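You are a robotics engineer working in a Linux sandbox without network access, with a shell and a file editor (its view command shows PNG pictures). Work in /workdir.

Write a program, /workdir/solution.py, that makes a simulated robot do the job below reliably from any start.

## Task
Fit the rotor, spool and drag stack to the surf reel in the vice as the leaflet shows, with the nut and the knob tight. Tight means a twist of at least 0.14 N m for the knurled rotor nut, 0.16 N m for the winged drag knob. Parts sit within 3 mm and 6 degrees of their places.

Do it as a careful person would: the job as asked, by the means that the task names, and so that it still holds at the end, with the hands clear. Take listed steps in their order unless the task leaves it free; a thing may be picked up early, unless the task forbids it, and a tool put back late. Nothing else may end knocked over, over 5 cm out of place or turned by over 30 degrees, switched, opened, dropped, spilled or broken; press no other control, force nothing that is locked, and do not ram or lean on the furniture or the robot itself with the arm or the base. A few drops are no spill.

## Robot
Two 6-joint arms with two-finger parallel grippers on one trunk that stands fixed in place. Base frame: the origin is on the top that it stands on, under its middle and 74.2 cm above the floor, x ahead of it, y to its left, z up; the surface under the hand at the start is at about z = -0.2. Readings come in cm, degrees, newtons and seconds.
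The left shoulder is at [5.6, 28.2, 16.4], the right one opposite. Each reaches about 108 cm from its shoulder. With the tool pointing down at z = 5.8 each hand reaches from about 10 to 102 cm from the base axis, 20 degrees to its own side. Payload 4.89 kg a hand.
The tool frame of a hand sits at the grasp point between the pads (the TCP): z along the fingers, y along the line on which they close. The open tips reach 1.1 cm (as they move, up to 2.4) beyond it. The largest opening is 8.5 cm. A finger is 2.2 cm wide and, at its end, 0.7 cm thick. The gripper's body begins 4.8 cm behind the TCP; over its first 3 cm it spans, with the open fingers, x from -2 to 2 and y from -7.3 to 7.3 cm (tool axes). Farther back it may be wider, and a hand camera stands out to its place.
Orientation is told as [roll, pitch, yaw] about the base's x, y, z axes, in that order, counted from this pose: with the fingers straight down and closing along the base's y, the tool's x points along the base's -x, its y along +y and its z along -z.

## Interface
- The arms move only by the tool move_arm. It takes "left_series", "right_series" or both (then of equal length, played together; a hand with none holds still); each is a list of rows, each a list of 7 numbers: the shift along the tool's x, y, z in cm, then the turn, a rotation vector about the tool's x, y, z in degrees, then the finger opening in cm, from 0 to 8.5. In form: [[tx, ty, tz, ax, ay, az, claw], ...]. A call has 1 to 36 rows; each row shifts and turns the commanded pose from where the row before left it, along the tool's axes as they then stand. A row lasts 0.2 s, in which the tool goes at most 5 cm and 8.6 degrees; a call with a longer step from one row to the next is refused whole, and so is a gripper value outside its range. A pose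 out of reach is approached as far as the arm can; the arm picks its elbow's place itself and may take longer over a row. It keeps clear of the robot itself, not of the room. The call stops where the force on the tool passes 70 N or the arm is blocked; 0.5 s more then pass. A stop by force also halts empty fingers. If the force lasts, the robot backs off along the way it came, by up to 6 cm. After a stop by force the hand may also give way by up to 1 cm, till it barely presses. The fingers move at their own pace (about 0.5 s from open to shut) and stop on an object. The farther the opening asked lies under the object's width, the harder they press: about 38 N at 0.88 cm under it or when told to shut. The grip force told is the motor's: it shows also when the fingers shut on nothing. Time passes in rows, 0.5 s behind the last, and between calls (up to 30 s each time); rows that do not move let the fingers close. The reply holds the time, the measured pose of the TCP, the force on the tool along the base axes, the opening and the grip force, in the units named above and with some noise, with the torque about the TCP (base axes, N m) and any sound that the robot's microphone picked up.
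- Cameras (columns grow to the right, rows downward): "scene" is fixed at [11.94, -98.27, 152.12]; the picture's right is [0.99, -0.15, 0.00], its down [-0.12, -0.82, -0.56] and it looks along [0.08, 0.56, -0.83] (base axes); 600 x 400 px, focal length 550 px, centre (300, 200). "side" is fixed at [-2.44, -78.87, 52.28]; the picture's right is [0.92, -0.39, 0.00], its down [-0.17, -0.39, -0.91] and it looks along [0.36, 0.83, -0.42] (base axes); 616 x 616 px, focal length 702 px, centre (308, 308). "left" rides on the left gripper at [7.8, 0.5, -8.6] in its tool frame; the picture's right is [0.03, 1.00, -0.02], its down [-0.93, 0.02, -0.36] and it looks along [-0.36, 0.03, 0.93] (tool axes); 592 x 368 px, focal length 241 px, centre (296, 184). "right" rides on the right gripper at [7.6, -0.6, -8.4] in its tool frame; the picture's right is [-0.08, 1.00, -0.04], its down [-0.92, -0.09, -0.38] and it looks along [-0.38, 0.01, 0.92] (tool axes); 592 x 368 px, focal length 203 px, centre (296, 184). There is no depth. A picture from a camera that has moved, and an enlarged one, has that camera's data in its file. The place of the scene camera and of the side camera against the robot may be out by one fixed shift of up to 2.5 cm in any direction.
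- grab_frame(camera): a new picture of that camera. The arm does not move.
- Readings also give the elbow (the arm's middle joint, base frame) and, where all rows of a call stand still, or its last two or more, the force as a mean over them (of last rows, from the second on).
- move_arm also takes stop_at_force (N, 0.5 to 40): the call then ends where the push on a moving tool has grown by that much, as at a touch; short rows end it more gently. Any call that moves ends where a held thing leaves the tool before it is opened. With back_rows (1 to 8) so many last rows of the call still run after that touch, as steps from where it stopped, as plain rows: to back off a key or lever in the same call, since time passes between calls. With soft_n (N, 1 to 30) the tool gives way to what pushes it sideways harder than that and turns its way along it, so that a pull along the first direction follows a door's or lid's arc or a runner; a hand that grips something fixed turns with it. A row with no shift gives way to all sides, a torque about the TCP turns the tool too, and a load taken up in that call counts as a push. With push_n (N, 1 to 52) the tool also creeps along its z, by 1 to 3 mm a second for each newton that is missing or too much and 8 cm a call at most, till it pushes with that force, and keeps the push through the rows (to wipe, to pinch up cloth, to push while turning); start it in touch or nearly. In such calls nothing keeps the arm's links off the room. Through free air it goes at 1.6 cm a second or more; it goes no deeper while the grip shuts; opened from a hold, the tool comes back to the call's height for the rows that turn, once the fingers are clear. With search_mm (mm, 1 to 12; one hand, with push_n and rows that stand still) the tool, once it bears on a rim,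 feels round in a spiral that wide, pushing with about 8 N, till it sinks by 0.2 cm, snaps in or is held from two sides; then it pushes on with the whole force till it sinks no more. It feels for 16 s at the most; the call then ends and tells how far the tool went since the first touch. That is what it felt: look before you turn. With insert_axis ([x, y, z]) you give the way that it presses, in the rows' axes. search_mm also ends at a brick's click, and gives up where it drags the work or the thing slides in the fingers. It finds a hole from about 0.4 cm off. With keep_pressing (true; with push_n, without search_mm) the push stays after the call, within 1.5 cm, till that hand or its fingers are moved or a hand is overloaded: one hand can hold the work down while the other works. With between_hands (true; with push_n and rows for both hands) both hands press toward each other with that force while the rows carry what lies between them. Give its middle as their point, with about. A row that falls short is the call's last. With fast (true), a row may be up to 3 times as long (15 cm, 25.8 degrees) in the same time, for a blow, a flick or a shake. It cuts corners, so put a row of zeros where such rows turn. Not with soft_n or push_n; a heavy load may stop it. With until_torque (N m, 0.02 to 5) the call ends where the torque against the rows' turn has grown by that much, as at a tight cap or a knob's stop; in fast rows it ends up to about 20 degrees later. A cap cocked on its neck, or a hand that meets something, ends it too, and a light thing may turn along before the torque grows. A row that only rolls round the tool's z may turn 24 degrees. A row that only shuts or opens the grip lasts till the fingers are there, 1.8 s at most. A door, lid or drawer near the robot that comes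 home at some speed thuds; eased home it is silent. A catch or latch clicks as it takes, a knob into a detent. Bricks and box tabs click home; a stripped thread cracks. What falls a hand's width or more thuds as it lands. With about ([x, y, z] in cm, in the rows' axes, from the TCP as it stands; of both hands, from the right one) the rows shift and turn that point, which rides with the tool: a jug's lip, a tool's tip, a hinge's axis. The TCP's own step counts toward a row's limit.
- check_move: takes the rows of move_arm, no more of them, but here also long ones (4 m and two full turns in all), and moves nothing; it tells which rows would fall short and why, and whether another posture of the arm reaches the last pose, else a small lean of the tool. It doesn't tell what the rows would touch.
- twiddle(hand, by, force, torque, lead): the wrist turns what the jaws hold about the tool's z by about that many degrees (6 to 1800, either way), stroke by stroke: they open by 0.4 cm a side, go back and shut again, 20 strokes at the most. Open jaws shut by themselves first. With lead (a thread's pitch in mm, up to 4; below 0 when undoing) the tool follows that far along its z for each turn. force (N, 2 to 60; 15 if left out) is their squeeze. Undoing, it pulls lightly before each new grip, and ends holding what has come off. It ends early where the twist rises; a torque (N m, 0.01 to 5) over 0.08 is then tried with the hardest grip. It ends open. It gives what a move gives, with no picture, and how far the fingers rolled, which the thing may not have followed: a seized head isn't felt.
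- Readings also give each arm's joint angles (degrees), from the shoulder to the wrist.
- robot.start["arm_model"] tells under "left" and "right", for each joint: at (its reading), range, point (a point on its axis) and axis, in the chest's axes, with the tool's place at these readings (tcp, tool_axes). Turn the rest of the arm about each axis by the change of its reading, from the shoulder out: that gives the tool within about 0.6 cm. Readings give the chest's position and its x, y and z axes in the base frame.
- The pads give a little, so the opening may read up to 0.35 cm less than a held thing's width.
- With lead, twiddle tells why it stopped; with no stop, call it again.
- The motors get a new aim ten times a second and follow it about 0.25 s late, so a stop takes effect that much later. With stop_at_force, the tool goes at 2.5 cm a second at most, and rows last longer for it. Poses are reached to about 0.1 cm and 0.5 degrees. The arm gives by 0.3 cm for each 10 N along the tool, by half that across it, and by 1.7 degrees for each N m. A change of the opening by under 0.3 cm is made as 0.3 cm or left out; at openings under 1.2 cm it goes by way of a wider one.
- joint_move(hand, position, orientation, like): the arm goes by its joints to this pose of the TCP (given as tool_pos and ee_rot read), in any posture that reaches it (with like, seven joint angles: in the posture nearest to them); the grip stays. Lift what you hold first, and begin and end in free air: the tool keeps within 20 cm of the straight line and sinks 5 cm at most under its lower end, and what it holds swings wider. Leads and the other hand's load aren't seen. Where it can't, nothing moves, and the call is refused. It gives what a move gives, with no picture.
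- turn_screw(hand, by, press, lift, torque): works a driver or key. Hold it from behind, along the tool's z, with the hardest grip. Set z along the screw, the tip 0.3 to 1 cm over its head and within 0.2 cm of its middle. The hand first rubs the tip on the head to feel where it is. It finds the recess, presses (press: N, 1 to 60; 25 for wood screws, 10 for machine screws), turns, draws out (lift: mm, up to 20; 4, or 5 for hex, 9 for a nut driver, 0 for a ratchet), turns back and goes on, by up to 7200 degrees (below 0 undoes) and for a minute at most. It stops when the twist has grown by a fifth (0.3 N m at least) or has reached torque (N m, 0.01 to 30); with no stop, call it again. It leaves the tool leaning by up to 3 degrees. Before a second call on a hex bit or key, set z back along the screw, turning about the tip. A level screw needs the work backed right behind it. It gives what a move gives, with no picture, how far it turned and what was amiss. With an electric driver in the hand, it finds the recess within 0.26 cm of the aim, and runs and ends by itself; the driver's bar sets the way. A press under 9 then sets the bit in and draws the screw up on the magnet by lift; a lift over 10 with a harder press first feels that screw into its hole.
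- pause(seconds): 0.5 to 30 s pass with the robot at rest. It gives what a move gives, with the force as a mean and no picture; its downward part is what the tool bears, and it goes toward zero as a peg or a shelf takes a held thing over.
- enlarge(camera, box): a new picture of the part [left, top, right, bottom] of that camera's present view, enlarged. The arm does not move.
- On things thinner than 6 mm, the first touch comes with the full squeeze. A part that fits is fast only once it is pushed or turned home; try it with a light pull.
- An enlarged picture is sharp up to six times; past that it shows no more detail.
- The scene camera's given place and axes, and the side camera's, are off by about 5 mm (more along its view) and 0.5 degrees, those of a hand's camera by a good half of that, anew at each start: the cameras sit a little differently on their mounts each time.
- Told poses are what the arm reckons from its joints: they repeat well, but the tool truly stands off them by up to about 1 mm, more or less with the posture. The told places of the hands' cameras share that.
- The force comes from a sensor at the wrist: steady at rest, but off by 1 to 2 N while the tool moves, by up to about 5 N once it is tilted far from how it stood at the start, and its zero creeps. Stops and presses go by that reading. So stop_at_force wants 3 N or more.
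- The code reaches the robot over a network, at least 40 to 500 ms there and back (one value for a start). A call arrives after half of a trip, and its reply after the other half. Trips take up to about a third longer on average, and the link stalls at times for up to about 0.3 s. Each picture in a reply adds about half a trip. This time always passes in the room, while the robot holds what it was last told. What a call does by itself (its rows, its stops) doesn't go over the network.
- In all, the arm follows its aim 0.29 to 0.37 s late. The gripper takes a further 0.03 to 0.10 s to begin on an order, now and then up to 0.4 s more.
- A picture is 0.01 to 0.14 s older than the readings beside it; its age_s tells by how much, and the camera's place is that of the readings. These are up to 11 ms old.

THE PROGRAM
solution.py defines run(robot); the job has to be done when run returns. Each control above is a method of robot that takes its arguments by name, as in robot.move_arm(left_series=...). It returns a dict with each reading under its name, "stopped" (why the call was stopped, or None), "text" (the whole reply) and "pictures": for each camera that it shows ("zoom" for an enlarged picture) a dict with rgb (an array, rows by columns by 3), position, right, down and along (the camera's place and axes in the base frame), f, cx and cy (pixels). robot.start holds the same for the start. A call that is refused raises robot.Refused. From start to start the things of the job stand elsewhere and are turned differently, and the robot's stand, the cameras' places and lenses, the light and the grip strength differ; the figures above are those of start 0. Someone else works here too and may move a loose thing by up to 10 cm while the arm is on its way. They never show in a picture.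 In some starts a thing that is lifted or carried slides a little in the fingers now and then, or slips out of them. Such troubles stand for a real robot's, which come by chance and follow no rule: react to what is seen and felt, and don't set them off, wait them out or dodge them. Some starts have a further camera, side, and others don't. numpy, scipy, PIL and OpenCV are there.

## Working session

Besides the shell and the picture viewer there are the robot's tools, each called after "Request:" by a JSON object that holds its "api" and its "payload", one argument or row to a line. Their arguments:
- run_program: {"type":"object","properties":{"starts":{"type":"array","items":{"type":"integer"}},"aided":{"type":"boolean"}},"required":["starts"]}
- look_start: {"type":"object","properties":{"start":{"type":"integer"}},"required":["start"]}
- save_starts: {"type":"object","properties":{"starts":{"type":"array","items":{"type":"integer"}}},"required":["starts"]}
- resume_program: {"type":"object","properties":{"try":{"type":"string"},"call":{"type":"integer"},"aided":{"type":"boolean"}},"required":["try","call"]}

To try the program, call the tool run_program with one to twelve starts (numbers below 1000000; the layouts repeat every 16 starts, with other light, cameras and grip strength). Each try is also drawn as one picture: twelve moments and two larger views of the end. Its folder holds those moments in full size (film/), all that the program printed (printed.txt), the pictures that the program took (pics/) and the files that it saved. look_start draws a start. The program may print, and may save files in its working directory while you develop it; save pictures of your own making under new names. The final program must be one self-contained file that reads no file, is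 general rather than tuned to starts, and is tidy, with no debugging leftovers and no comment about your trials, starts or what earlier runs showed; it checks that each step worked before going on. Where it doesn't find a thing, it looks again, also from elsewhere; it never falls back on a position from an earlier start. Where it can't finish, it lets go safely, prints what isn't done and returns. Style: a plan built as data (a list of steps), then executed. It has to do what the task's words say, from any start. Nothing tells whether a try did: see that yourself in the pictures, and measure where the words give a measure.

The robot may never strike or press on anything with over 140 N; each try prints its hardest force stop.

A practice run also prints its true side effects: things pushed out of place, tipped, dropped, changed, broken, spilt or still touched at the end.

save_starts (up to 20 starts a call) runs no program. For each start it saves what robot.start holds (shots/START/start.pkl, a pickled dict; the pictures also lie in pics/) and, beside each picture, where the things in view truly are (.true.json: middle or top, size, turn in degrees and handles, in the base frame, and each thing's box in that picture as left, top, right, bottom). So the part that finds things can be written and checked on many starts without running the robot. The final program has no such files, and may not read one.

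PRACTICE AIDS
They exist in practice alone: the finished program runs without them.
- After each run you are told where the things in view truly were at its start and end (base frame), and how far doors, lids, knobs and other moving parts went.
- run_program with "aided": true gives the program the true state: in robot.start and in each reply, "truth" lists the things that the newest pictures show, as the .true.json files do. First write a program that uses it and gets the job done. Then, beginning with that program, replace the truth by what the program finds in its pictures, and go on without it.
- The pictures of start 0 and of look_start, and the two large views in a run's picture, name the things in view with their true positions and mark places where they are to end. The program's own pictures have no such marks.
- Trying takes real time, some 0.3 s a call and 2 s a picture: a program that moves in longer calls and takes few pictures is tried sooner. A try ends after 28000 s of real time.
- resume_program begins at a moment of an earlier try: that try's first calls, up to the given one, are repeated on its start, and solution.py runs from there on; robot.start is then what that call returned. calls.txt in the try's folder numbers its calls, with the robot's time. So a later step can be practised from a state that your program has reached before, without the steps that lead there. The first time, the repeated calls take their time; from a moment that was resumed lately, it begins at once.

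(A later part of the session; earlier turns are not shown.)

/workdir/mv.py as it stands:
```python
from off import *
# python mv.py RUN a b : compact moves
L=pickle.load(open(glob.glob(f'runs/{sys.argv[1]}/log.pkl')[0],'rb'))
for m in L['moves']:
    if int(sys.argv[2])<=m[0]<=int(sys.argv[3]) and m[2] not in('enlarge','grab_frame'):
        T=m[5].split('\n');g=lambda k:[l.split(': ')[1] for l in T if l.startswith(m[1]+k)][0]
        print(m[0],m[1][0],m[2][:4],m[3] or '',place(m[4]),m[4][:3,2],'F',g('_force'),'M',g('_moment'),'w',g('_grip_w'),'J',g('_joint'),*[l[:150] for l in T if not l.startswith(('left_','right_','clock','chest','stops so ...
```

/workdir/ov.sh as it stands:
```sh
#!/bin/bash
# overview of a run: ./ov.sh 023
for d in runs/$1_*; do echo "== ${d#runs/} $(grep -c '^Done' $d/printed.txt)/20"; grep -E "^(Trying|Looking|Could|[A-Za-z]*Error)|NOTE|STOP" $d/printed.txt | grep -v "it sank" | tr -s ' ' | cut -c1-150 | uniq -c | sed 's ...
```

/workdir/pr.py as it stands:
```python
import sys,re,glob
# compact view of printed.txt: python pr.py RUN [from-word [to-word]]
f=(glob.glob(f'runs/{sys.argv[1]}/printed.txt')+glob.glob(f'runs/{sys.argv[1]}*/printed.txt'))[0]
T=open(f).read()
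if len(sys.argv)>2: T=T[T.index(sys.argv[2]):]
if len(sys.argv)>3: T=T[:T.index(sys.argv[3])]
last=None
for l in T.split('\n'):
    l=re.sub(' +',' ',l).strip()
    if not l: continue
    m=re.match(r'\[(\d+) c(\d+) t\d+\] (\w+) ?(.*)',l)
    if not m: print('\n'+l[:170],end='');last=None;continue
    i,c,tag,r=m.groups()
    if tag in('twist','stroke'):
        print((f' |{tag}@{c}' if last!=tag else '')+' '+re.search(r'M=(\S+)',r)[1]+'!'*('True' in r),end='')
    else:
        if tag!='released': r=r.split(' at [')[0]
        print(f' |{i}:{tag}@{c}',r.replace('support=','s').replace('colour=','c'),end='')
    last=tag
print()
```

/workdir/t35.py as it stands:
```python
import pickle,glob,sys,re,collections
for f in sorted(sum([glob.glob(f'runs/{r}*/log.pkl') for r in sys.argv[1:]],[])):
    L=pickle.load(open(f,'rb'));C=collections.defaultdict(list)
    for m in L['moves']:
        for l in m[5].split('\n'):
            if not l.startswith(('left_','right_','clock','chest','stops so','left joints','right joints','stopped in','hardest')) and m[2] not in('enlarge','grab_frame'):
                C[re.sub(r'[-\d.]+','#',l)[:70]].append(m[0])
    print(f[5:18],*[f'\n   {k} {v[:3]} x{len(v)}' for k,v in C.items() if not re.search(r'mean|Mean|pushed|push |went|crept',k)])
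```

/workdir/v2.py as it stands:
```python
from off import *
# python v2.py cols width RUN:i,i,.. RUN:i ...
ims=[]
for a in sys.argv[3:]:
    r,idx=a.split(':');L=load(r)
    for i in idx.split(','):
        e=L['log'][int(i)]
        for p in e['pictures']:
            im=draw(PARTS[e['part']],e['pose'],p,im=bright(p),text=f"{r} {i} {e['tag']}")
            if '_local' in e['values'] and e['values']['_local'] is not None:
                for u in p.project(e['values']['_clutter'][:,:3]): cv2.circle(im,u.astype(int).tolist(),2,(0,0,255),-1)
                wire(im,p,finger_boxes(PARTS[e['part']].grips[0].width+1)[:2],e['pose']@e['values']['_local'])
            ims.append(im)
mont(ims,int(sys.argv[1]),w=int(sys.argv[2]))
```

Request:
{"api": "run_program", "payload": {
  "starts": [144,145,146,147,148,149,152,155,156,157,158,159],
  "aided": true
}}

```text
start 144: the program ran to its end; ended at 1438 s after 665 calls; force stops 0; side effects: none; picture: runs/040_start144/film.png
truly, at the start (base frame, cm): pinion bearing middle [23.6, -10.8, 0.4], turned -33.0 degrees; roller clutch middle [33.2, -3.6, 0.0], turned -152.0 degrees; clutch hood middle [37.7, -36.6, 0.2], turned -1.0 degrees; surf reel rotor middle [39.2, -17.2, 3.0], turned 160.0 degrees; click wheel middle [43.8, 10.5, -0.4], turned 13.0 degrees; surf reel spool middle [25.3, -20.1, 2.2], turned -43.0 degrees; carbon drag disc middle [29.8, 13.8, 0.9], turned -92.0 degrees; steel drag disc middle [28.2, 20.2, 0.9], turned 109.0 degrees; carbon drag disc middle [35.1, 21.8, 0.9], turned -87.0 degrees; bronze drag disc middle [26.7, 26.8, 0.9], turned 98.0 degrees; carbon drag disc middle [36.6, 15.3, 0.9], turned 118.0 degrees; pressure plate middle [33.6, 28.4, 1.1], turned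 -63.0 degrees; knurled rotor nut middle [26.6, -4.6, -0.1], turned 18.0 degrees; winged drag knob middle [36.9, 38.9, 0.4], turned -111.0 degrees; leaflet middle [60.1, 1.0, 12.5], turned -81.0 degrees; white parts board middle [28.6, 20.4, 0.2], turned -77.0 degrees
truly, at the end (base frame, cm): pinion bearing middle [28.8, -0.4, 8.3], turned -38.0 degrees; roller clutch middle [28.8, -0.4, 9.4], turned -146.0 degrees; clutch hood middle [28.7, -0.4, 9.2], turned 114.0 degrees; surf reel rotor middle [29.6, -0.3, 11.4], turned -84.0 degrees; click wheel middle [28.8, -0.4, 12.4], turned 6.0 degrees; surf reel spool middle [28.8, -0.4, 12.9], turned 40.0 degrees; carbon drag disc middle [28.8, -0.4, 13.3], turned -121.0 degrees; steel drag disc middle [28.8, -0.5, 13.5], turned 58.0 degrees; carbon drag disc middle [28.8, -0.4, 13.9], turned -80.0 degrees; bronze drag disc middle [28.8, -0.4, 13.8], turned 23.0 degrees; carbon drag disc middle [28.8, -0.4, 13.6], turned 127.0 degrees; pressure plate middle [28.8, -0.4, 14.3], turned 36.0 degrees; knurled rotor nut middle [28.8, -0.4, 11.3], turned 14.0 degrees; winged drag knob middle [28.8, -0.4, 15.8], turned -108.0 degrees

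start 145: the program ran to its end; ended at 1181 s after 644 calls; force stops 0; side effects: none; picture: runs/040_start145/film.png
truly, at the start (base frame, cm): pinion bearing middle [28.6, -11.8, 0.7], turned 169.0 degrees; roller clutch middle [23.0, -36.3, 0.3], turned 136.0 degrees; clutch hood middle [35.4, -7.0, 1.0], turned -9.0 degrees; surf reel rotor middle [23.7, 3.4, 2.4], turned -34.0 degrees; click wheel middle [13.4, -7.9, -0.1], turned 175.0 degrees; surf reel spool middle [46.2, -25.3, 2.5], turned -121.0 degrees; carbon drag disc middle [36.6, 16.6, 1.2], turned 124.0 degrees; steel drag disc middle [41.3, 25.1, 1.2], turned 79.0 degrees; carbon drag disc middle [43.3, 18.6, 1.2], turned -77.0 degrees; bronze drag disc middle [34.7, 23.1, 1.2], turned 114.0 degrees; carbon drag disc middle [32.7, 29.5, 1.2], turned -50.0 degrees; pressure plate middle [39.4, 31.5, 1.4], turned 94.0 degrees; knurled rotor nut middle [49.5, -6.9, 0.2], turned -120.0 degrees; winged drag knob middle [6.5, 21.1, 0.7], turned 138.0 degrees; leaflet middle [62.0, -0.8, 12.8], turned -84.0 degrees; white parts board middle [36.1, -19.2, 0.3], turned -75.0 degrees
truly, at the end (base frame, cm): pinion bearing middle [31.5, 0.0, 8.5], turned 169.0 degrees; roller clutch middle [31.5, 0.1, 9.7], turned 143.0 degrees; clutch hood middle [31.4, 0.1, 9.4], turned 63.0 degrees; surf reel rotor middle [32.2, 0.2, 11.7], turned -82.0 degrees; click wheel middle [31.5, 0.0, 12.7], turned -106.0 degrees; surf reel spool middle [31.4, 0.1, 13.1], turned 19.0 degrees; carbon drag disc middle [31.5, 0.0, 13.9], turned -15.0 degrees; steel drag disc middle [31.4, 0.0, 13.7], turned 148.0 degrees; carbon drag disc middle [31.5, 0.0, 13.6], turned -131.0 degrees; bronze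 drag disc middle [31.5, 0.0, 14.0], turned 99.0 degrees; carbon drag disc middle [31.4, 0.0, 14.2], turned -176.0 degrees; pressure plate middle [31.5, 0.1, 14.6], turned 129.0 degrees; knurled rotor nut middle [31.5, 0.0, 11.6], turned 116.0 degrees; winged drag knob middle [31.5, 0.0, 16.1], turned 141.0 degrees

start 146: the program ran to its end; ended at 1464 s after 702 calls; force stops 0; side effects: none; picture: runs/040_start146/film.png
truly, at the start (base frame, cm): pinion bearing middle [25.8, -5.8, 0.9], turned 103.0 degrees; roller clutch middle [24.9, 9.6, 0.4], turned 35.0 degrees; clutch hood middle [29.1, -25.6, 1.4], turned 103.0 degrees; surf reel rotor middle [40.7, -8.0, 3.4], turned -22.0 degrees; click wheel middle [21.7, 4.0, 0.1], turned 96.0 degrees; surf reel spool middle [7.9, -24.7, 1.8], turned -102.0 degrees; carbon drag disc middle [32.7, 16.5, 1.3], turned 96.0 degrees; steel drag disc middle [39.4, 23.4, 1.3], turned 93.0 degrees; carbon drag disc middle [32.4, 23.2, 1.3], turned -100.0 degrees; bronze drag disc middle [32.1, 29.9, 1.3], turned -94.0 degrees; carbon drag disc middle [39.7, 16.7, 1.3], turned 88.0 degrees; pressure plate middle [39.2, 30.1, 1.6], turned 109.0 degrees; knurled rotor nut middle [13.1, -7.1, 0.4], turned 125.0 degrees; winged drag knob middle [31.7, 44.0, 0.8], turned 141.0 degrees; leaflet middle [57.2, 9.9, 12.9], turned -90.0 degrees; white parts board middle [32.8, 23.2, 0.6], turned -88.0 degrees
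truly, at the end (base frame, cm): pinion bearing middle [26.6, 4.3, 8.7], turned -120.0 degrees; roller clutch middle [26.6, 4.3, 9.8], turned 9.0 degrees; clutch hood middle [26.5, 4.3, 9.6], turned 119.0 degrees; surf reel rotor middle [27.3, 4.4, 11.8], turned -86.0 degrees; click wheel middle [26.6, 4.3, 12.8], turned 5.0 degrees; surf reel spool middle [26.6, 4.3, 13.3], turned -31.0 degrees; carbon drag disc middle [26.6, 4.2, 14.3], turned -5.0 degrees; steel drag disc middle [26.6, 4.2, 13.9], turned -180.0 degrees; carbon drag disc middle [26.6, 4.2, 14.0], turned -109.0 degrees; bronze drag disc middle [26.5, 4.3, 14.2], turned -89.0 degrees; carbon drag disc middle [26.6, 4.3, 13.7], turned -163.0 degrees; pressure plate middle [26.5, 4.3, 14.7], turned -162.0 degrees; knurled rotor nut middle [26.6, 4.3, 11.7], turned -166.0 degrees; winged drag knob middle [26.6, 4.3, 16.2], turned 142.0 degrees

start 147: the program ran to its end; ended at 1188 s after 685 calls; force stops 0; side effects: none; picture: runs/040_start147/film.png
truly, at the start (base frame, cm): pinion bearing middle [25.9, -11.1, 1.5], turned -91.0 degrees; roller clutch middle [40.3, -39.0, 0.7], turned -4.0 degrees; clutch hood middle [30.5, -35.4, 0.9], turned -11.0 degrees; surf reel rotor middle [15.0, -20.9, 2.9], turned 0.0 degrees; click wheel middle [47.9, 35.0, 0.3], turned 94.0 degrees; surf reel spool middle [18.8, -1.8, 2.1], turned 171.0 degrees; carbon drag disc middle [32.1, 14.3, 1.6], turned -72.0 degrees; steel drag disc middle [31.6, 20.8, 1.6], turned 86.0 degrees; carbon drag disc middle [38.5, 21.5, 1.6], turned -97.0 degrees; bronze drag disc middle [31.0, 27.6, 1.6], turned 82.0 degrees; carbon drag disc middle [39.2, 14.8, 1.6], turned 99.0 degrees; pressure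 plate middle [38.0, 28.2, 1.8], turned 86.0 degrees; winged drag knob middle [57.3, 24.6, 1.1], turned -77.0 degrees; leaflet middle [60.6, -8.5, 13.2], turned -80.0 degrees; white parts board middle [33.1, -19.0, 0.7], turned -91.0 degrees
truly, at the end (base frame, cm): pinion bearing middle [31.8, -1.2, 8.9], turned -96.0 degrees; roller clutch middle [31.9, -1.2, 10.1], turned 1.0 degrees; clutch hood middle [31.9, -1.3, 9.9], turned -30.0 degrees; surf reel rotor middle [32.7, -1.2, 12.1], turned -88.0 degrees; click wheel middle [31.8, -1.2, 13.1], turned -71.0 degrees; surf reel spool middle [31.8, -1.2, 13.6], turned -146.0 degrees; carbon drag disc middle [31.8, -1.2, 14.0], turned -101.0 degrees; steel drag disc middle [31.8, -1.2, 14.2], turned 83.0 degrees; carbon drag disc middle [31.8, -1.2, 14.3], turned -157.0 degrees; bronze drag disc middle [31.8, -1.3, 14.5], turned 84.0 degrees; carbon drag disc middle [31.8, -1.2, 14.6], turned 100.0 degrees; pressure plate middle [31.8, -1.2, 15.0], turned -4.0 degrees; knurled rotor nut middle [31.8, -1.2, 12.0], turned -67.0 degrees; winged drag knob middle [31.8, -1.2, 16.5], turned -82.0 degrees

start 148: the program ran to its end; ended at 1357 s after 680 calls; force stops 0; side effects: none; picture: runs/040_start148/film.png
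truly, at the start (base frame, cm): pinion bearing middle [25.7, -15.7, 1.0], turned 153.0 degrees; roller clutch middle [15.1, -2.7, 0.5], turned -168.0 degrees; clutch hood middle [47.2, -26.9, 0.7], turned 70.0 degrees; surf reel rotor middle [43.7, -15.7, 3.0], turned -74.0 degrees; click wheel middle [45.3, 0.2, 0.2], turned 178.0 degrees; surf reel spool middle [30.3, -33.8, 2.7], turned 97.0 degrees; carbon drag disc middle [24.0, 14.6, 1.4], turned 74.0 degrees; steel drag disc middle [24.4, 27.9, 1.4], turned 81.0 degrees; carbon drag disc middle [31.2, 21.1, 1.4], turned -91.0 degrees; bronze drag disc middle [24.2, 21.3, 1.4], turned -93.0 degrees; carbon drag disc middle [31.0, 14.3, 1.4], turned 85.0 degrees; pressure plate middle [31.4, 27.9, 1.7], turned -82.0 degrees; knurled rotor nut middle [44.8, 5.8, 0.5], turned -128.0 degrees; winged drag knob middle [21.9, 0.7, 0.9], turned 31.0 degrees; leaflet middle [59.6, 2.8, 13.0], turned -92.0 degrees; white parts board middle [24.5, 21.3, 0.7], turned -92.0 degrees
truly, at the end (base frame, cm): pinion bearing middle [29.7, -5.2, 8.8], turned 151.0 degrees; roller clutch middle [29.7, -5.2, 9.9], turned -167.0 degrees; clutch hood middle [29.7, -5.2, 9.7], turned 38.0 degrees; surf reel rotor middle [30.5, -5.3, 11.9], turned -92.0 degrees; click wheel middle [29.7, -5.2, 12.9], turned -157.0 degrees; surf reel spool middle [29.7, -5.2, 13.4], turned 112.0 degrees; carbon drag disc middle [29.7, -5.2, 14.4], turned 42.0 degrees; steel drag disc middle [29.7, -5.2, 14.0], turned 48.0 degrees; carbon drag disc middle [29.7, -5.2, 14.1], turned 72.0 degrees; bronze drag disc middle [29.7, -5.2, 14.3], turned -83.0 degrees; carbon drag disc middle [29.7, -5.3, 13.8], turned 97.0 degrees; pressure plate middle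 [29.7, -5.2, 14.8], turned -148.0 degrees; knurled rotor nut middle [29.7, -5.2, 11.8], turned -123.0 degrees; winged drag knob middle [29.7, -5.2, 16.3], turned 35.0 degrees

start 149: the program ran to its end; ended at 1377 s after 676 calls; force stops 0; side effects: none; picture: runs/040_start149/film.png
truly, at the start (base frame, cm): pinion bearing middle [22.6, 14.8, 1.3], turned -94.0 degrees; roller clutch middle [44.5, -9.4, 0.5], turned 143.0 degrees; clutch hood middle [38.8, -0.9, 1.5], turned 151.0 degrees; surf reel rotor middle [9.4, 20.8, 2.6], turned 60.0 degrees; click wheel middle [15.0, 30.9, 0.1], turned -125.0 degrees; surf reel spool middle [28.5, -1.5, 2.7], turned -120.0 degrees; carbon drag disc middle [39.0, 41.7, 1.4], turned -83.0 degrees; steel drag disc middle [37.7, 48.3, 1.4], turned 96.0 degrees; carbon drag disc middle [30.9, 46.9, 1.4], turned -79.0 degrees; bronze drag disc middle [32.0, 40.4, 1.4], turned -60.0 degrees; carbon drag disc middle [29.6, 53.5, 1.4], turned 92.0 degrees; pressure plate middle [36.4, 54.9, 1.6], turned 106.0 degrees; knurled rotor nut middle [29.0, 60.9, 0.4], turned 129.0 degrees; winged drag knob middle [21.7, 23.7, 0.9], turned 164.0 degrees; white parts board middle [29.4, 6.5, 0.5], turned -94.0 degrees; leaflet middle [54.3, 24.0, 13.0], turned -91.0 degrees
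truly, at the end (base frame, cm): pinion bearing middle [27.8, 25.3, 8.7], turned -56.0 degrees; roller clutch middle [27.9, 25.3, 9.9], turned 154.0 degrees; clutch hood middle [27.9, 25.3, 9.7], turned 74.0 degrees; surf reel rotor middle [28.6, 25.3, 11.9], turned -91.0 degrees; click wheel middle [27.9, 25.3, 12.9], turned 178.0 degrees; surf reel spool middle [27.9, 25.3, 13.3], turned 156.0 degrees; carbon drag disc middle [27.8, 25.3, 14.1], turned -141.0 degrees; steel drag disc middle [27.9, 25.3, 13.9], turned 56.0 degrees; carbon drag disc middle [27.8, 25.3, 13.8], turned -81.0 degrees; bronze drag disc middle [27.9, 25.2, 14.2], turned -61.0 degrees; carbon drag disc middle [27.9, 25.3, 14.4], turned 72.0 degrees; pressure plate middle [27.8, 25.3, 14.8], turned 73.0 degrees; knurled rotor nut middle [27.8, 25.3, 11.8], turned 129.0 degrees; winged drag knob middle [27.8, 25.3, 16.3], turned 166.0 degrees

start 152: the program ran to its end; ended at 1335 s after 681 calls; force stops 0; side effects: none; picture: runs/040_start152/film.png
truly, at the start (base frame, cm): pinion bearing middle [33.7, -6.4, 0.7], turned 53.0 degrees; roller clutch middle [13.9, -0.7, 0.3], turned 101.0 degrees; clutch hood middle [39.0, -7.2, 1.2], turned -157.0 degrees; surf reel rotor middle [16.8, -19.3, 2.4], turned -152.0 degrees; click wheel middle [35.8, 7.4, 0.4], turned -15.0 degrees; surf reel spool middle [29.4, -26.8, 2.1], turned 14.0 degrees; carbon drag disc middle [30.2, 13.8, 1.2], turned -65.0 degrees; steel drag disc middle [29.5, 20.4, 1.2], turned -62.0 degrees; carbon drag disc middle [37.1, 14.5, 1.2], turned 103.0 degrees; bronze drag disc middle [36.6, 21.1, 1.2], turned -81.0 degrees; carbon drag disc middle [28.9, 27.2, 1.2], turned -90.0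 degrees; pressure plate middle [35.8, 27.8, 1.4], turned -110.0 degrees; knurled rotor nut middle [24.2, 0.5, 0.2], turned -137.0 degrees; winged drag knob middle [22.3, 41.0, 0.6], turned -124.0 degrees; leaflet middle [60.3, 3.5, 12.7], turned -77.0 degrees; white parts board middle [39.2, -15.7, 0.3], turned -93.0 degrees
truly, at the end (base frame, cm): pinion bearing middle [29.0, 0.8, 8.5], turned 44.0 degrees; roller clutch middle [29.0, 0.8, 9.7], turned 99.0 degrees; clutch hood middle [29.0, 0.9, 9.4], turned -167.0 degrees; surf reel rotor middle [29.7, 1.0, 11.7], turned -78.0 degrees; click wheel middle [28.9, 0.8, 12.7], turned 56.0 degrees; surf reel spool middle [29.0, 0.8, 13.1], turned 113.0 degrees; carbon drag disc middle [29.0, 0.8, 13.8], turned -128.0 degrees; steel drag disc middle [29.0, 0.8, 13.7], turned -15.0 degrees; carbon drag disc middle [28.9, 0.8, 14.1], turned 86.0 degrees; bronze drag disc middle [28.9, 0.8, 14.0], turned 0.0 degrees; carbon drag disc middle [28.9, 0.8, 13.5], turned 119.0 degrees; pressure plate middle [28.9, 0.8, 14.5], turned -23.0 degrees; knurled rotor nut middle [28.9, 0.8, 11.6], turned -154.0 degrees; winged drag knob middle [28.9, 0.8, 16.0], turned 138.0 degrees

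start 155: the program ran to its end; ended at 1364 s after 741 calls; force stops 0; side effects: none; picture: runs/040_start155/film.png
truly, at the start (base frame, cm): pinion bearing middle [28.0, -7.7, 0.5], turned -38.0 degrees; roller clutch middle [30.3, -36.4, 0.1], turned -83.0 degrees; clutch hood middle [11.5, -9.2, 0.2], turned -93.0 degrees; surf reel rotor middle [19.3, 0.3, 2.2], turned -28.0 degrees; click wheel middle [7.8, -1.8, -0.3], turned -102.0 degrees; surf reel spool middle [37.6, -28.0, 2.3], turned 74.0 degrees; carbon drag disc middle [32.4, 12.2, 1.0], turned 85.0 degrees; steel drag disc middle [32.2, 25.7, 1.0], turned 88.0 degrees; carbon drag disc middle [32.3, 19.0, 1.0], turned -105.0 degrees; bronze drag disc middle [39.3, 19.1, 1.0], turned 88.0 degrees; carbon drag disc middle [39.4, 12.4, 1.0], turned 96.0 degrees; pressure plate middle [39.2, 25.8, 1.2], turned 78.0 degrees; knurled rotor nut middle [18.6, 18.4, 0.0], turned 167.0 degrees; winged drag knob middle [43.1, 35.1, 0.5], turned -39.0 degrees; leaflet middle [56.7, -6.2, 12.6], turned -94.0 degrees; white parts board middle [32.6, 19.0, 0.3], turned -89.0 degrees
truly, at the end (base frame, cm): pinion bearing middle [29.6, -1.6, 8.3], turned -54.0 degrees; roller clutch middle [29.6, -1.6, 9.5], turned -75.0 degrees; clutch hood middle [29.5, -1.7, 9.2], turned -105.0 degrees; surf reel rotor middle [30.4, -1.6, 11.5], turned -93.0 degrees; click wheel middle [29.6, -1.6, 12.5], turned 126.0 degrees; surf reel spool middle [29.6, -1.6, 12.9], turned 79.0 degrees; carbon drag disc middle [29.5, -1.7, 14.0], turned 80.0 degrees; steel drag disc middle [29.5, -1.6, 13.5], turned -70.0 degrees; carbon drag disc middle [29.5, -1.6, 13.4], turned 38.0 degrees; bronze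 drag disc middle [29.6, -1.6, 13.8], turned 115.0 degrees; carbon drag disc middle [29.5, -1.7, 13.7], turned -43.0 degrees; pressure plate middle [29.6, -1.6, 14.4], turned -123.0 degrees; knurled rotor nut middle [29.6, -1.6, 11.4], turned -30.0 degrees; winged drag knob middle [29.6, -1.6, 15.9], turned -10.0 degrees

start 156: the program ran to its end; ended at 1227 s after 653 calls; force stops 0; side effects: none; picture: runs/040_start156/film.png
truly, at the start (base frame, cm): pinion bearing middle [15.9, -19.6, 0.7], turned 171.0 degrees; roller clutch middle [13.5, 7.2, 0.3], turned 173.0 degrees; clutch hood middle [27.2, -17.0, 1.2], turned 130.0 degrees; surf reel rotor middle [34.0, -12.0, 3.2], turned 26.0 degrees; click wheel middle [39.5, 35.3, -0.1], turned -113.0 degrees; surf reel spool middle [22.9, -12.5, 2.5], turned -179.0 degrees; carbon drag disc middle [36.9, 18.8, 1.2], turned -112.0 degrees; steel drag disc middle [35.9, 12.1, 1.2], turned -117.0 degrees; carbon drag disc middle [31.0, 26.5, 1.2], turned -116.0 degrees; bronze drag disc middle [30.0, 19.9, 1.2], turned 72.0 degrees; carbon drag disc middle [29.0, 13.2, 1.2], turned -118.0 degrees; pressure plate middle [38.0, 25.4, 1.4], turned 70.0 degrees; knurled rotor nut middle [23.8, 16.5, 1.0], turned 40.0 degrees; winged drag knob middle [5.6, 10.7, 0.7], turned 29.0 degrees; leaflet middle [56.5, 8.4, 12.8], turned -80.0 degrees; white parts board middle [30.4, 19.8, 0.5], turned -99.0 degrees
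truly, at the end (base frame, cm): pinion bearing middle [26.9, -0.2, 8.5], turned 153.0 degrees; roller clutch middle [26.9, -0.2, 9.7], turned 168.0 degrees; clutch hood middle [26.9, -0.2, 9.4], turned 139.0 degrees; surf reel rotor middle [27.6, -0.1, 11.7], turned -80.0 degrees; click wheel middle [26.9, -0.2, 12.7], turned -111.0 degrees; surf reel spool middle [26.8, -0.2, 13.1], turned -120.0 degrees; carbon drag disc middle [26.9, -0.2, 13.9], turned -113.0 degrees; steel drag disc middle [26.8, -0.2, 13.7], turned -52.0 degrees; carbon drag disc middle [26.8, -0.2, 14.2], turned -122.0 degrees; bronze drag disc middle [26.8, -0.2, 14.0], turned 85.0 degrees; carbon drag disc middle [26.9, -0.1, 13.6], turned -108.0 degrees; pressure plate middle [26.8, -0.1, 14.6], turned -145.0 degrees; knurled rotor nut middle [26.9, -0.2, 11.6], turned -2.0 degrees; winged drag knob middle [26.9, -0.2, 16.1], turned 29.0 degrees

start 157: the program ran to its end; ended at 1601 s after 799 calls; force stops 0; side effects: none; picture: runs/040_start157/film.png
truly, at the start (base frame, cm): pinion bearing middle [28.7, 20.1, 1.2], turned -95.0 degrees; roller clutch middle [50.5, 25.5, 0.9], turned 70.0 degrees; clutch hood middle [34.0, 2.8, 1.3], turned 13.0 degrees; surf reel rotor middle [48.4, 12.1, 2.8], turned -113.0 degrees; click wheel middle [38.1, 42.1, 0.0], turned -158.0 degrees; surf reel spool middle [10.2, 14.9, 1.8], turned 53.0 degrees; carbon drag disc middle [45.3, 49.2, 1.3], turned 98.0 degrees; steel drag disc middle [37.8, 62.3, 1.3], turned -74.0 degrees; carbon drag disc middle [38.1, 55.7, 1.3], turned -100.0 degrees; bronze drag disc middle [38.2, 48.9, 1.3], turned -78.0 degrees; carbon drag disc middle [45.1, 55.9, 1.3], turned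 81.0 degrees; pressure plate middle [44.8, 62.6, 1.5], turned -79.0 degrees; knurled rotor nut middle [54.4, 47.1, 0.3], turned -82.0 degrees; winged drag knob middle [52.5, 39.3, 0.7], turned -125.0 degrees; white parts board middle [35.3, 11.6, 0.4], turned -95.0 degrees; white parts board middle [38.4, 55.7, 0.6], turned -88.0 degrees
truly, at the end (base frame, cm): pinion bearing middle [36.8, 32.4, 8.6], turned -120.0 degrees; roller clutch middle [36.8, 32.4, 9.8], turned 65.0 degrees; clutch hood middle [36.8, 32.4, 9.5], turned 8.0 degrees; surf reel rotor middle [37.6, 32.3, 11.8], turned -98.0 degrees; click wheel middle [36.8, 32.4, 12.8], turned -115.0 degrees; surf reel spool middle [36.8, 32.4, 13.2], turned -54.0 degrees; carbon drag disc middle [36.8, 32.4, 13.7], turned 95.0 degrees; steel drag disc middle [36.7, 32.4, 13.8], turned -30.0 degrees; carbon drag disc middle [36.7, 32.4, 14.3], turned -154.0 degrees; bronze drag disc middle [36.8, 32.3, 14.1], turned -64.0 degrees; carbon drag disc middle [36.8, 32.4, 14.0], turned 149.0 degrees; pressure plate middle [36.8, 32.4, 14.6], turned 142.0 degrees; knurled rotor nut middle [36.8, 32.4, 11.7], turned -37.0 degrees; winged drag knob middle [36.8, 32.4, 16.2], turned -123.0 degrees

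start 158: the program ran to its end; ended at 1145 s after 544 calls; force stops 0; side effects: none; picture: runs/040_start158/film.png
truly, at the start (base frame, cm): pinion bearing middle [20.5, -10.2, 1.0], turned 25.0 degrees; roller clutch middle [12.9, -8.7, 0.5], turned 22.0 degrees; clutch hood middle [41.5, -14.5, 0.7], turned 12.0 degrees; surf reel rotor middle [2.9, -19.7, 2.7], turned -83.0 degrees; click wheel middle [29.1, 25.1, 1.0], turned 25.0 degrees; surf reel spool middle [40.3, -25.0, 2.5], turned 132.0 degrees; carbon drag disc middle [36.1, 14.8, 1.4], turned -71.0 degrees; steel drag disc middle [42.3, 22.2, 1.4], turned -74.0 degrees; carbon drag disc middle [35.4, 21.5, 1.4], turned -81.0 degrees; bronze drag disc middle [43.0, 15.5, 1.4], turned -93.0 degrees; carbon drag disc middle [34.7, 28.2, 1.4], turned 99.0 degrees; pressure plate middle [41.8, 28.8, 1.7], turned -70.0 degrees; knurled rotor nut middle [16.4, 4.7, 0.5], turned 176.0 degrees; winged drag knob middle [23.6, 2.2, 0.9], turned 171.0 degrees; leaflet middle [57.4, 1.7, 13.0], turned -93.0 degrees; white parts board middle [28.4, -19.3, 0.6], turned -84.0 degrees
truly, at the end (base frame, cm): pinion bearing middle [27.3, -0.6, 8.8], turned 45.0 degrees; roller clutch middle [27.3, -0.6, 9.9], turned 14.0 degrees; clutch hood middle [27.3, -0.6, 9.7], turned 33.0 degrees; surf reel rotor middle [28.1, -0.6, 11.9], turned -93.0 degrees; click wheel middle [27.3, -0.6, 12.9], turned 11.0 degrees; surf reel spool middle [27.4, -0.6, 13.4], turned 74.0 degrees; carbon drag disc middle [27.3, -0.6, 14.1], turned 179.0 degrees; steel drag disc middle [27.4, -0.6, 14.0], turned -80.0 degrees; carbon drag disc middle [27.3, -0.6, 13.8], turned -144.0 degrees; bronze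 drag disc middle [27.4, -0.6, 14.3], turned -57.0 degrees; carbon drag disc middle [27.4, -0.6, 14.4], turned 85.0 degrees; pressure plate middle [27.3, -0.6, 14.8], turned 71.0 degrees; knurled rotor nut middle [27.3, -0.6, 11.8], turned 11.0 degrees; winged drag knob middle [19.9, 3.2, 0.9], turned 171.0 degrees

start 159: the program ran to its end; ended at 1224 s after 685 calls; force stops 0; side effects: none; picture: runs/040_start159/film.png
truly, at the start (base frame, cm): pinion bearing middle [22.2, -7.1, 0.6], turned 62.0 degrees; roller clutch middle [43.8, -16.2, 0.2], turned -116.0 degrees; clutch hood middle [33.7, -26.0, 1.1], turned 34.0 degrees; surf reel rotor middle [25.5, -24.2, 3.1], turned 54.0 degrees; click wheel middle [18.0, -2.3, -0.2], turned 104.0 degrees; surf reel spool middle [10.3, -24.8, 1.6], turned 62.0 degrees; carbon drag disc middle [39.8, 13.5, 1.1], turned -86.0 degrees; steel drag disc middle [31.0, 17.7, 1.1], turned -78.0 degrees; carbon drag disc middle [37.6, 19.9, 1.1], turned -45.0 degrees; bronze drag disc middle [33.1, 11.4, 1.1], turned 131.0 degrees; carbon drag disc middle [29.0, 24.1, 1.1], turned 127.0 degrees; pressure plate middle [35.6, 26.2, 1.3], turned -84.0 degrees; knurled rotor nut middle [44.0, -9.8, 0.1], turned -39.0 degrees; winged drag knob middle [3.1, 22.8, 0.5], turned 123.0 degrees; leaflet middle [57.8, -5.8, 12.7], turned -94.0 degrees; white parts board middle [31.4, 17.8, 0.4], turned -72.0 degrees
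truly, at the end (base frame, cm): pinion bearing middle [28.1, -0.6, 8.4], turned 54.0 degrees; roller clutch middle [28.1, -0.6, 9.6], turned -120.0 degrees; clutch hood middle [28.1, -0.6, 9.3], turned 43.0 degrees; surf reel rotor middle [28.8, -0.7, 11.6], turned -92.0 degrees; click wheel middle [28.1, -0.7, 12.6], turned 158.0 degrees; surf reel spool middle [28.1, -0.6, 13.0], turned 134.0 degrees; carbon drag disc middle [28.1, -0.7, 13.8], turned 34.0 degrees; steel drag disc middle [28.1, -0.7, 13.6], turned -117.0 degrees; carbon drag disc middle [28.1, -0.6, 14.1], turned -103.0 degrees; bronze drag disc middle [28.1, -0.7, 13.9], turned 132.0 degrees; carbon drag disc middle [28.1, -0.7, 13.5], turned 79.0 degrees; pressure plate middle [28.1, -0.6, 14.4], turned -68.0 degrees; knurled rotor nut middle [28.1, -0.6, 11.5], turned -149.0 degrees; winged drag knob middle [28.1, -0.6, 16.0], turned 126.0 degrees
```

```bash
cd /workdir && mkdir -p old/src_040 && cp src/*.py old/src_040/; ./ov.sh 040 | cut -c1-260; python t35.py 040 | cut -c1-200 | head; python pr.py 040_start158 "Done: fit the pressure" | sed 's/|[0-9]*:changes[^|]*//g' | cut -c1-1500 | head -8
```

```text
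== 040_start144 20/20
== 040_start145 20/20
== 040_start146 20/20
Looking again: the pinion bearing has been moved.
== 040_start147 20/20
== 040_start148 20/20
 STOP 380 stopped in row 4 (right hand): the held thing left the tool; the comma [ 30.21 -33.7 10.9 ]
Looking again: a part slipped out of the fingers.
== 040_start149 20/20
Looking again: the roller clutch has been moved.
== 040_start152 20/20
Trying again: the left arm has no clear way.
Looking again: the surf reel spool has been moved.
== 040_start155 20/20
Looking again: the pinion bearing has been moved.
      2 Looking again: the click wheel has been moved.
== 040_start156 20/20
== 040_start157 20/20
Looking again: the clutch hood has been moved.
 NOTE 371 heard: thud
 STOP 371 stopped in row 13 (left hand): the held thing left the tool; the comma [36.71 32.39 24.4 ]
Looking again: a part slipped out of the fingers.
Trying again: the left arm has no clear way.
== 040_start158 17/20
Could not fit the winged drag knob: the winged drag knob is nowhere to be seen.
== 040_start159 20/20
040_start144/
040_start145/
040_start146/
040_start147/
040_start148/
040_start149/ 
   head pan, tilt: [#, #] [1, 2, 5] x569
040_start152/
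040_start155/
040_start156/

Done: fit the pressure plate. |122:inspect@515 s0.83 c0.81 foot=0.02 stance=0.0 |123:grasp@515 cost=6.05 side=left tilt=50.0 swing=None kind=Dab |124:hover@521 s0.28 c0.0 d=[-0.01 -0.06 -0.01] |125:dragged@525 way=[-3.86 1.04 0. ] went=[-3.83 1.05 -0.25] F=[0.7 0.4 2.2] |126:inspect@537 s0.17 c0.0 foot=2.13 stance=0.0 |127:inspect@537 s0.49 c0.63 foot=0.23 stance=137.0 |128:inspect@537 s0.35 c0.5 foot=0.16 stance=180.0 |129:inspect@541 s0.43 c0.0 foot=2.39 stance=0.0 |130:inspect@541 s0.45 c0.27 foot=1.58 stance=137.0 |131:inspect@541 s0.43 c0.27 foot=1.81 stance=180.0
Could not fit the winged drag knob: the winged drag knob is nowhere to be seen.
Not done: fit the winged drag knob; tighten the winged drag knob; take the hands away.
real 1142 s, cpu 113 s
```

```bash
cd /workdir && python pr.py 040_start158 "dragged" | cut -c1-900 | head -3; python mv.py 040_start158 523 545 | cut -c1-170; python v2.py 3 480 040_start158:122,124
```

```text
dragged way=[-3.86 1.04 0. ] went=[-3.83 1.05 -0.25] F=[0.7 0.4 2.2] |126:inspect@537 s0.17 c0.0 foot=2.13 stance=0.0 |127:inspect@537 s0.49 c0.63 foot=0.23 stance=137.0 |128:inspect@537 s0.35 c0.5 foot=0.16 stance=180.0 |129:inspect@541 s0.43 c0.0 foot=2.39 stance=0.0 |130:inspect@541 s0.45 c0.27 foot=1.58 stance=137.0 |131:inspect@541 s0.43 c0.27 foot=1.81 stance=180.0
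Could not fit the winged drag knob: the winged drag knob is nowhere to be seen.
523 l move {'stop_at_force': 4.5} [22.42  2.19  4.41] [ 0.72 -0.25 -0.65] F [0.5, -0.2, 2.5] M [0.18, 0.38, 0.09] w 0.0 J [68.2, 30.2, 0.0, 147.4, 215.5, 124.9, -143.3] s
524 l move {'push_n': 4, 'insert_axis': [-0.7626683296956885, -0.004515407808823674, 0.6467740176997752]} [22.4   2.18  4.41] [ 0.72 -0.26 -0.65] F [0.5, -0.3, 5.1] M [0.
525 l move {'push_n': 4, 'insert_axis': [-0.7637960286346422, -0.004506108129321285, 0.6454419583754034], 'stop_at_force': 10} [18.56  3.24  4.44] [ 0.72 -0.25 -0.65] F [
526 l move  [ 5.57  7.85 16.02] [ 0.72 -0.25 -0.65] F [1.3, 0.4, 1.5] M [0.1, 0.4, -0.04] w 0.0 J [98.7, -7.8, 0.0, 145.4, 149.9, 138.6, -106.3]
527 l move  [31.28 12.12 15.74] [-0.15 -0.52 -0.84] F [0.1, 2.3, 0.0] M [-0.29, 0.0, 0.02] w 8.52 J [7.4, -17.7, 0.0, 138.1, 115.1, 57.6, -138.1]
529 l move  [28.74 -9.84 17.4 ] [ 0.18  0.32 -0.93] F [0.7, -1.1, 0.7] M [0.13, 0.17, 0.08] w 8.52 J [60.5, 20.0, 0.0, 91.7, 100.4, 108.4, -164.0]
531 l move  [28.13  4.99 18.  ] [ 0.22 -0.15 -0.96] F [0.7, -0.5, 1.3] M [0.1, 0.18, 0.0] w 8.52 J [42.4, -12.1, 0.0, 131.5, 134.9, 92.3, -100.2]
533 l move  [51.15 11.54 18.21] [ 0.49  0.08 -0.87] F [0.8, -0.8, 1.3] M [0.12, 0.28, 0.11] w 8.52 J [27.5, 5.6, 0.0, 121.7, 152.2, 107.4, -167.4]
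535 l move  [53.92 21.73 26.72] [ 0.2  -0.27 -0.94] F [0.2, 0.2, 0.7] M [0.0, 0.09, -0.05] w 8.52 J [0.5, -5.6, 0.0, 112.3, 118.9, 74.5, 47.9]
536 l move  [55.   26.91 24.21] [ 0.2  -0.52 -0.83] F [0.2, 1.7, 0.6] M [-0.15, 0.1, -0.07] w 8.52 J [-14.4, -5.4, 0.0, 118.1, 117.3, 56.5, 165.0]
538 l move  [51.42 -2.64 28.4 ] [ 0.11  0.01 -0.99] F [0.2, -0.7, 0.4] M [0.1, 0.07, 0.02] w 8.52 J [33.8, 16.1, 0.0, 82.1, 103.0, 93.8, 80.3]
540 l move  [45.8   1.89 18.19] [ 0.44 -0.23 -0.87] F [0.3, -0.1, 1.8] M [0.11, 0.23, 0.0] w 8.52 J [32.7, 5.2, 0.0, 123.5, 158.5, 92.7, 0.4]
542 l move  [45.81  1.88 18.19] [ 0.44 -0.23 -0.87] F [0.7, -0.3, 1.7] M [0.13, 0.27, 0.0] w 8.52 J [32.7, 5.3, 0.0, 123.5, 158.5, 92.7, 0.5]
543 l move  [44.49  2.52 20.77] [ 0.44 -0.23 -0.87] F [0.8, -0.1, 1.1] M [0.07, 0.24, -0.03] w 8.52 J [32.9, 1.0, 0.0, 123.4, 154.1, 92.8, 0.7]
544 l move  [43.59 28.67 97.82] [ 0.98  0.   -0.18] F [1.3, 0.2, 3.4] M [0.13, 0.64, 0.15] w 8.52 J [-0.1, -10.2, 0.0, 40.0, 109.7, 90.1, 0.1]
```

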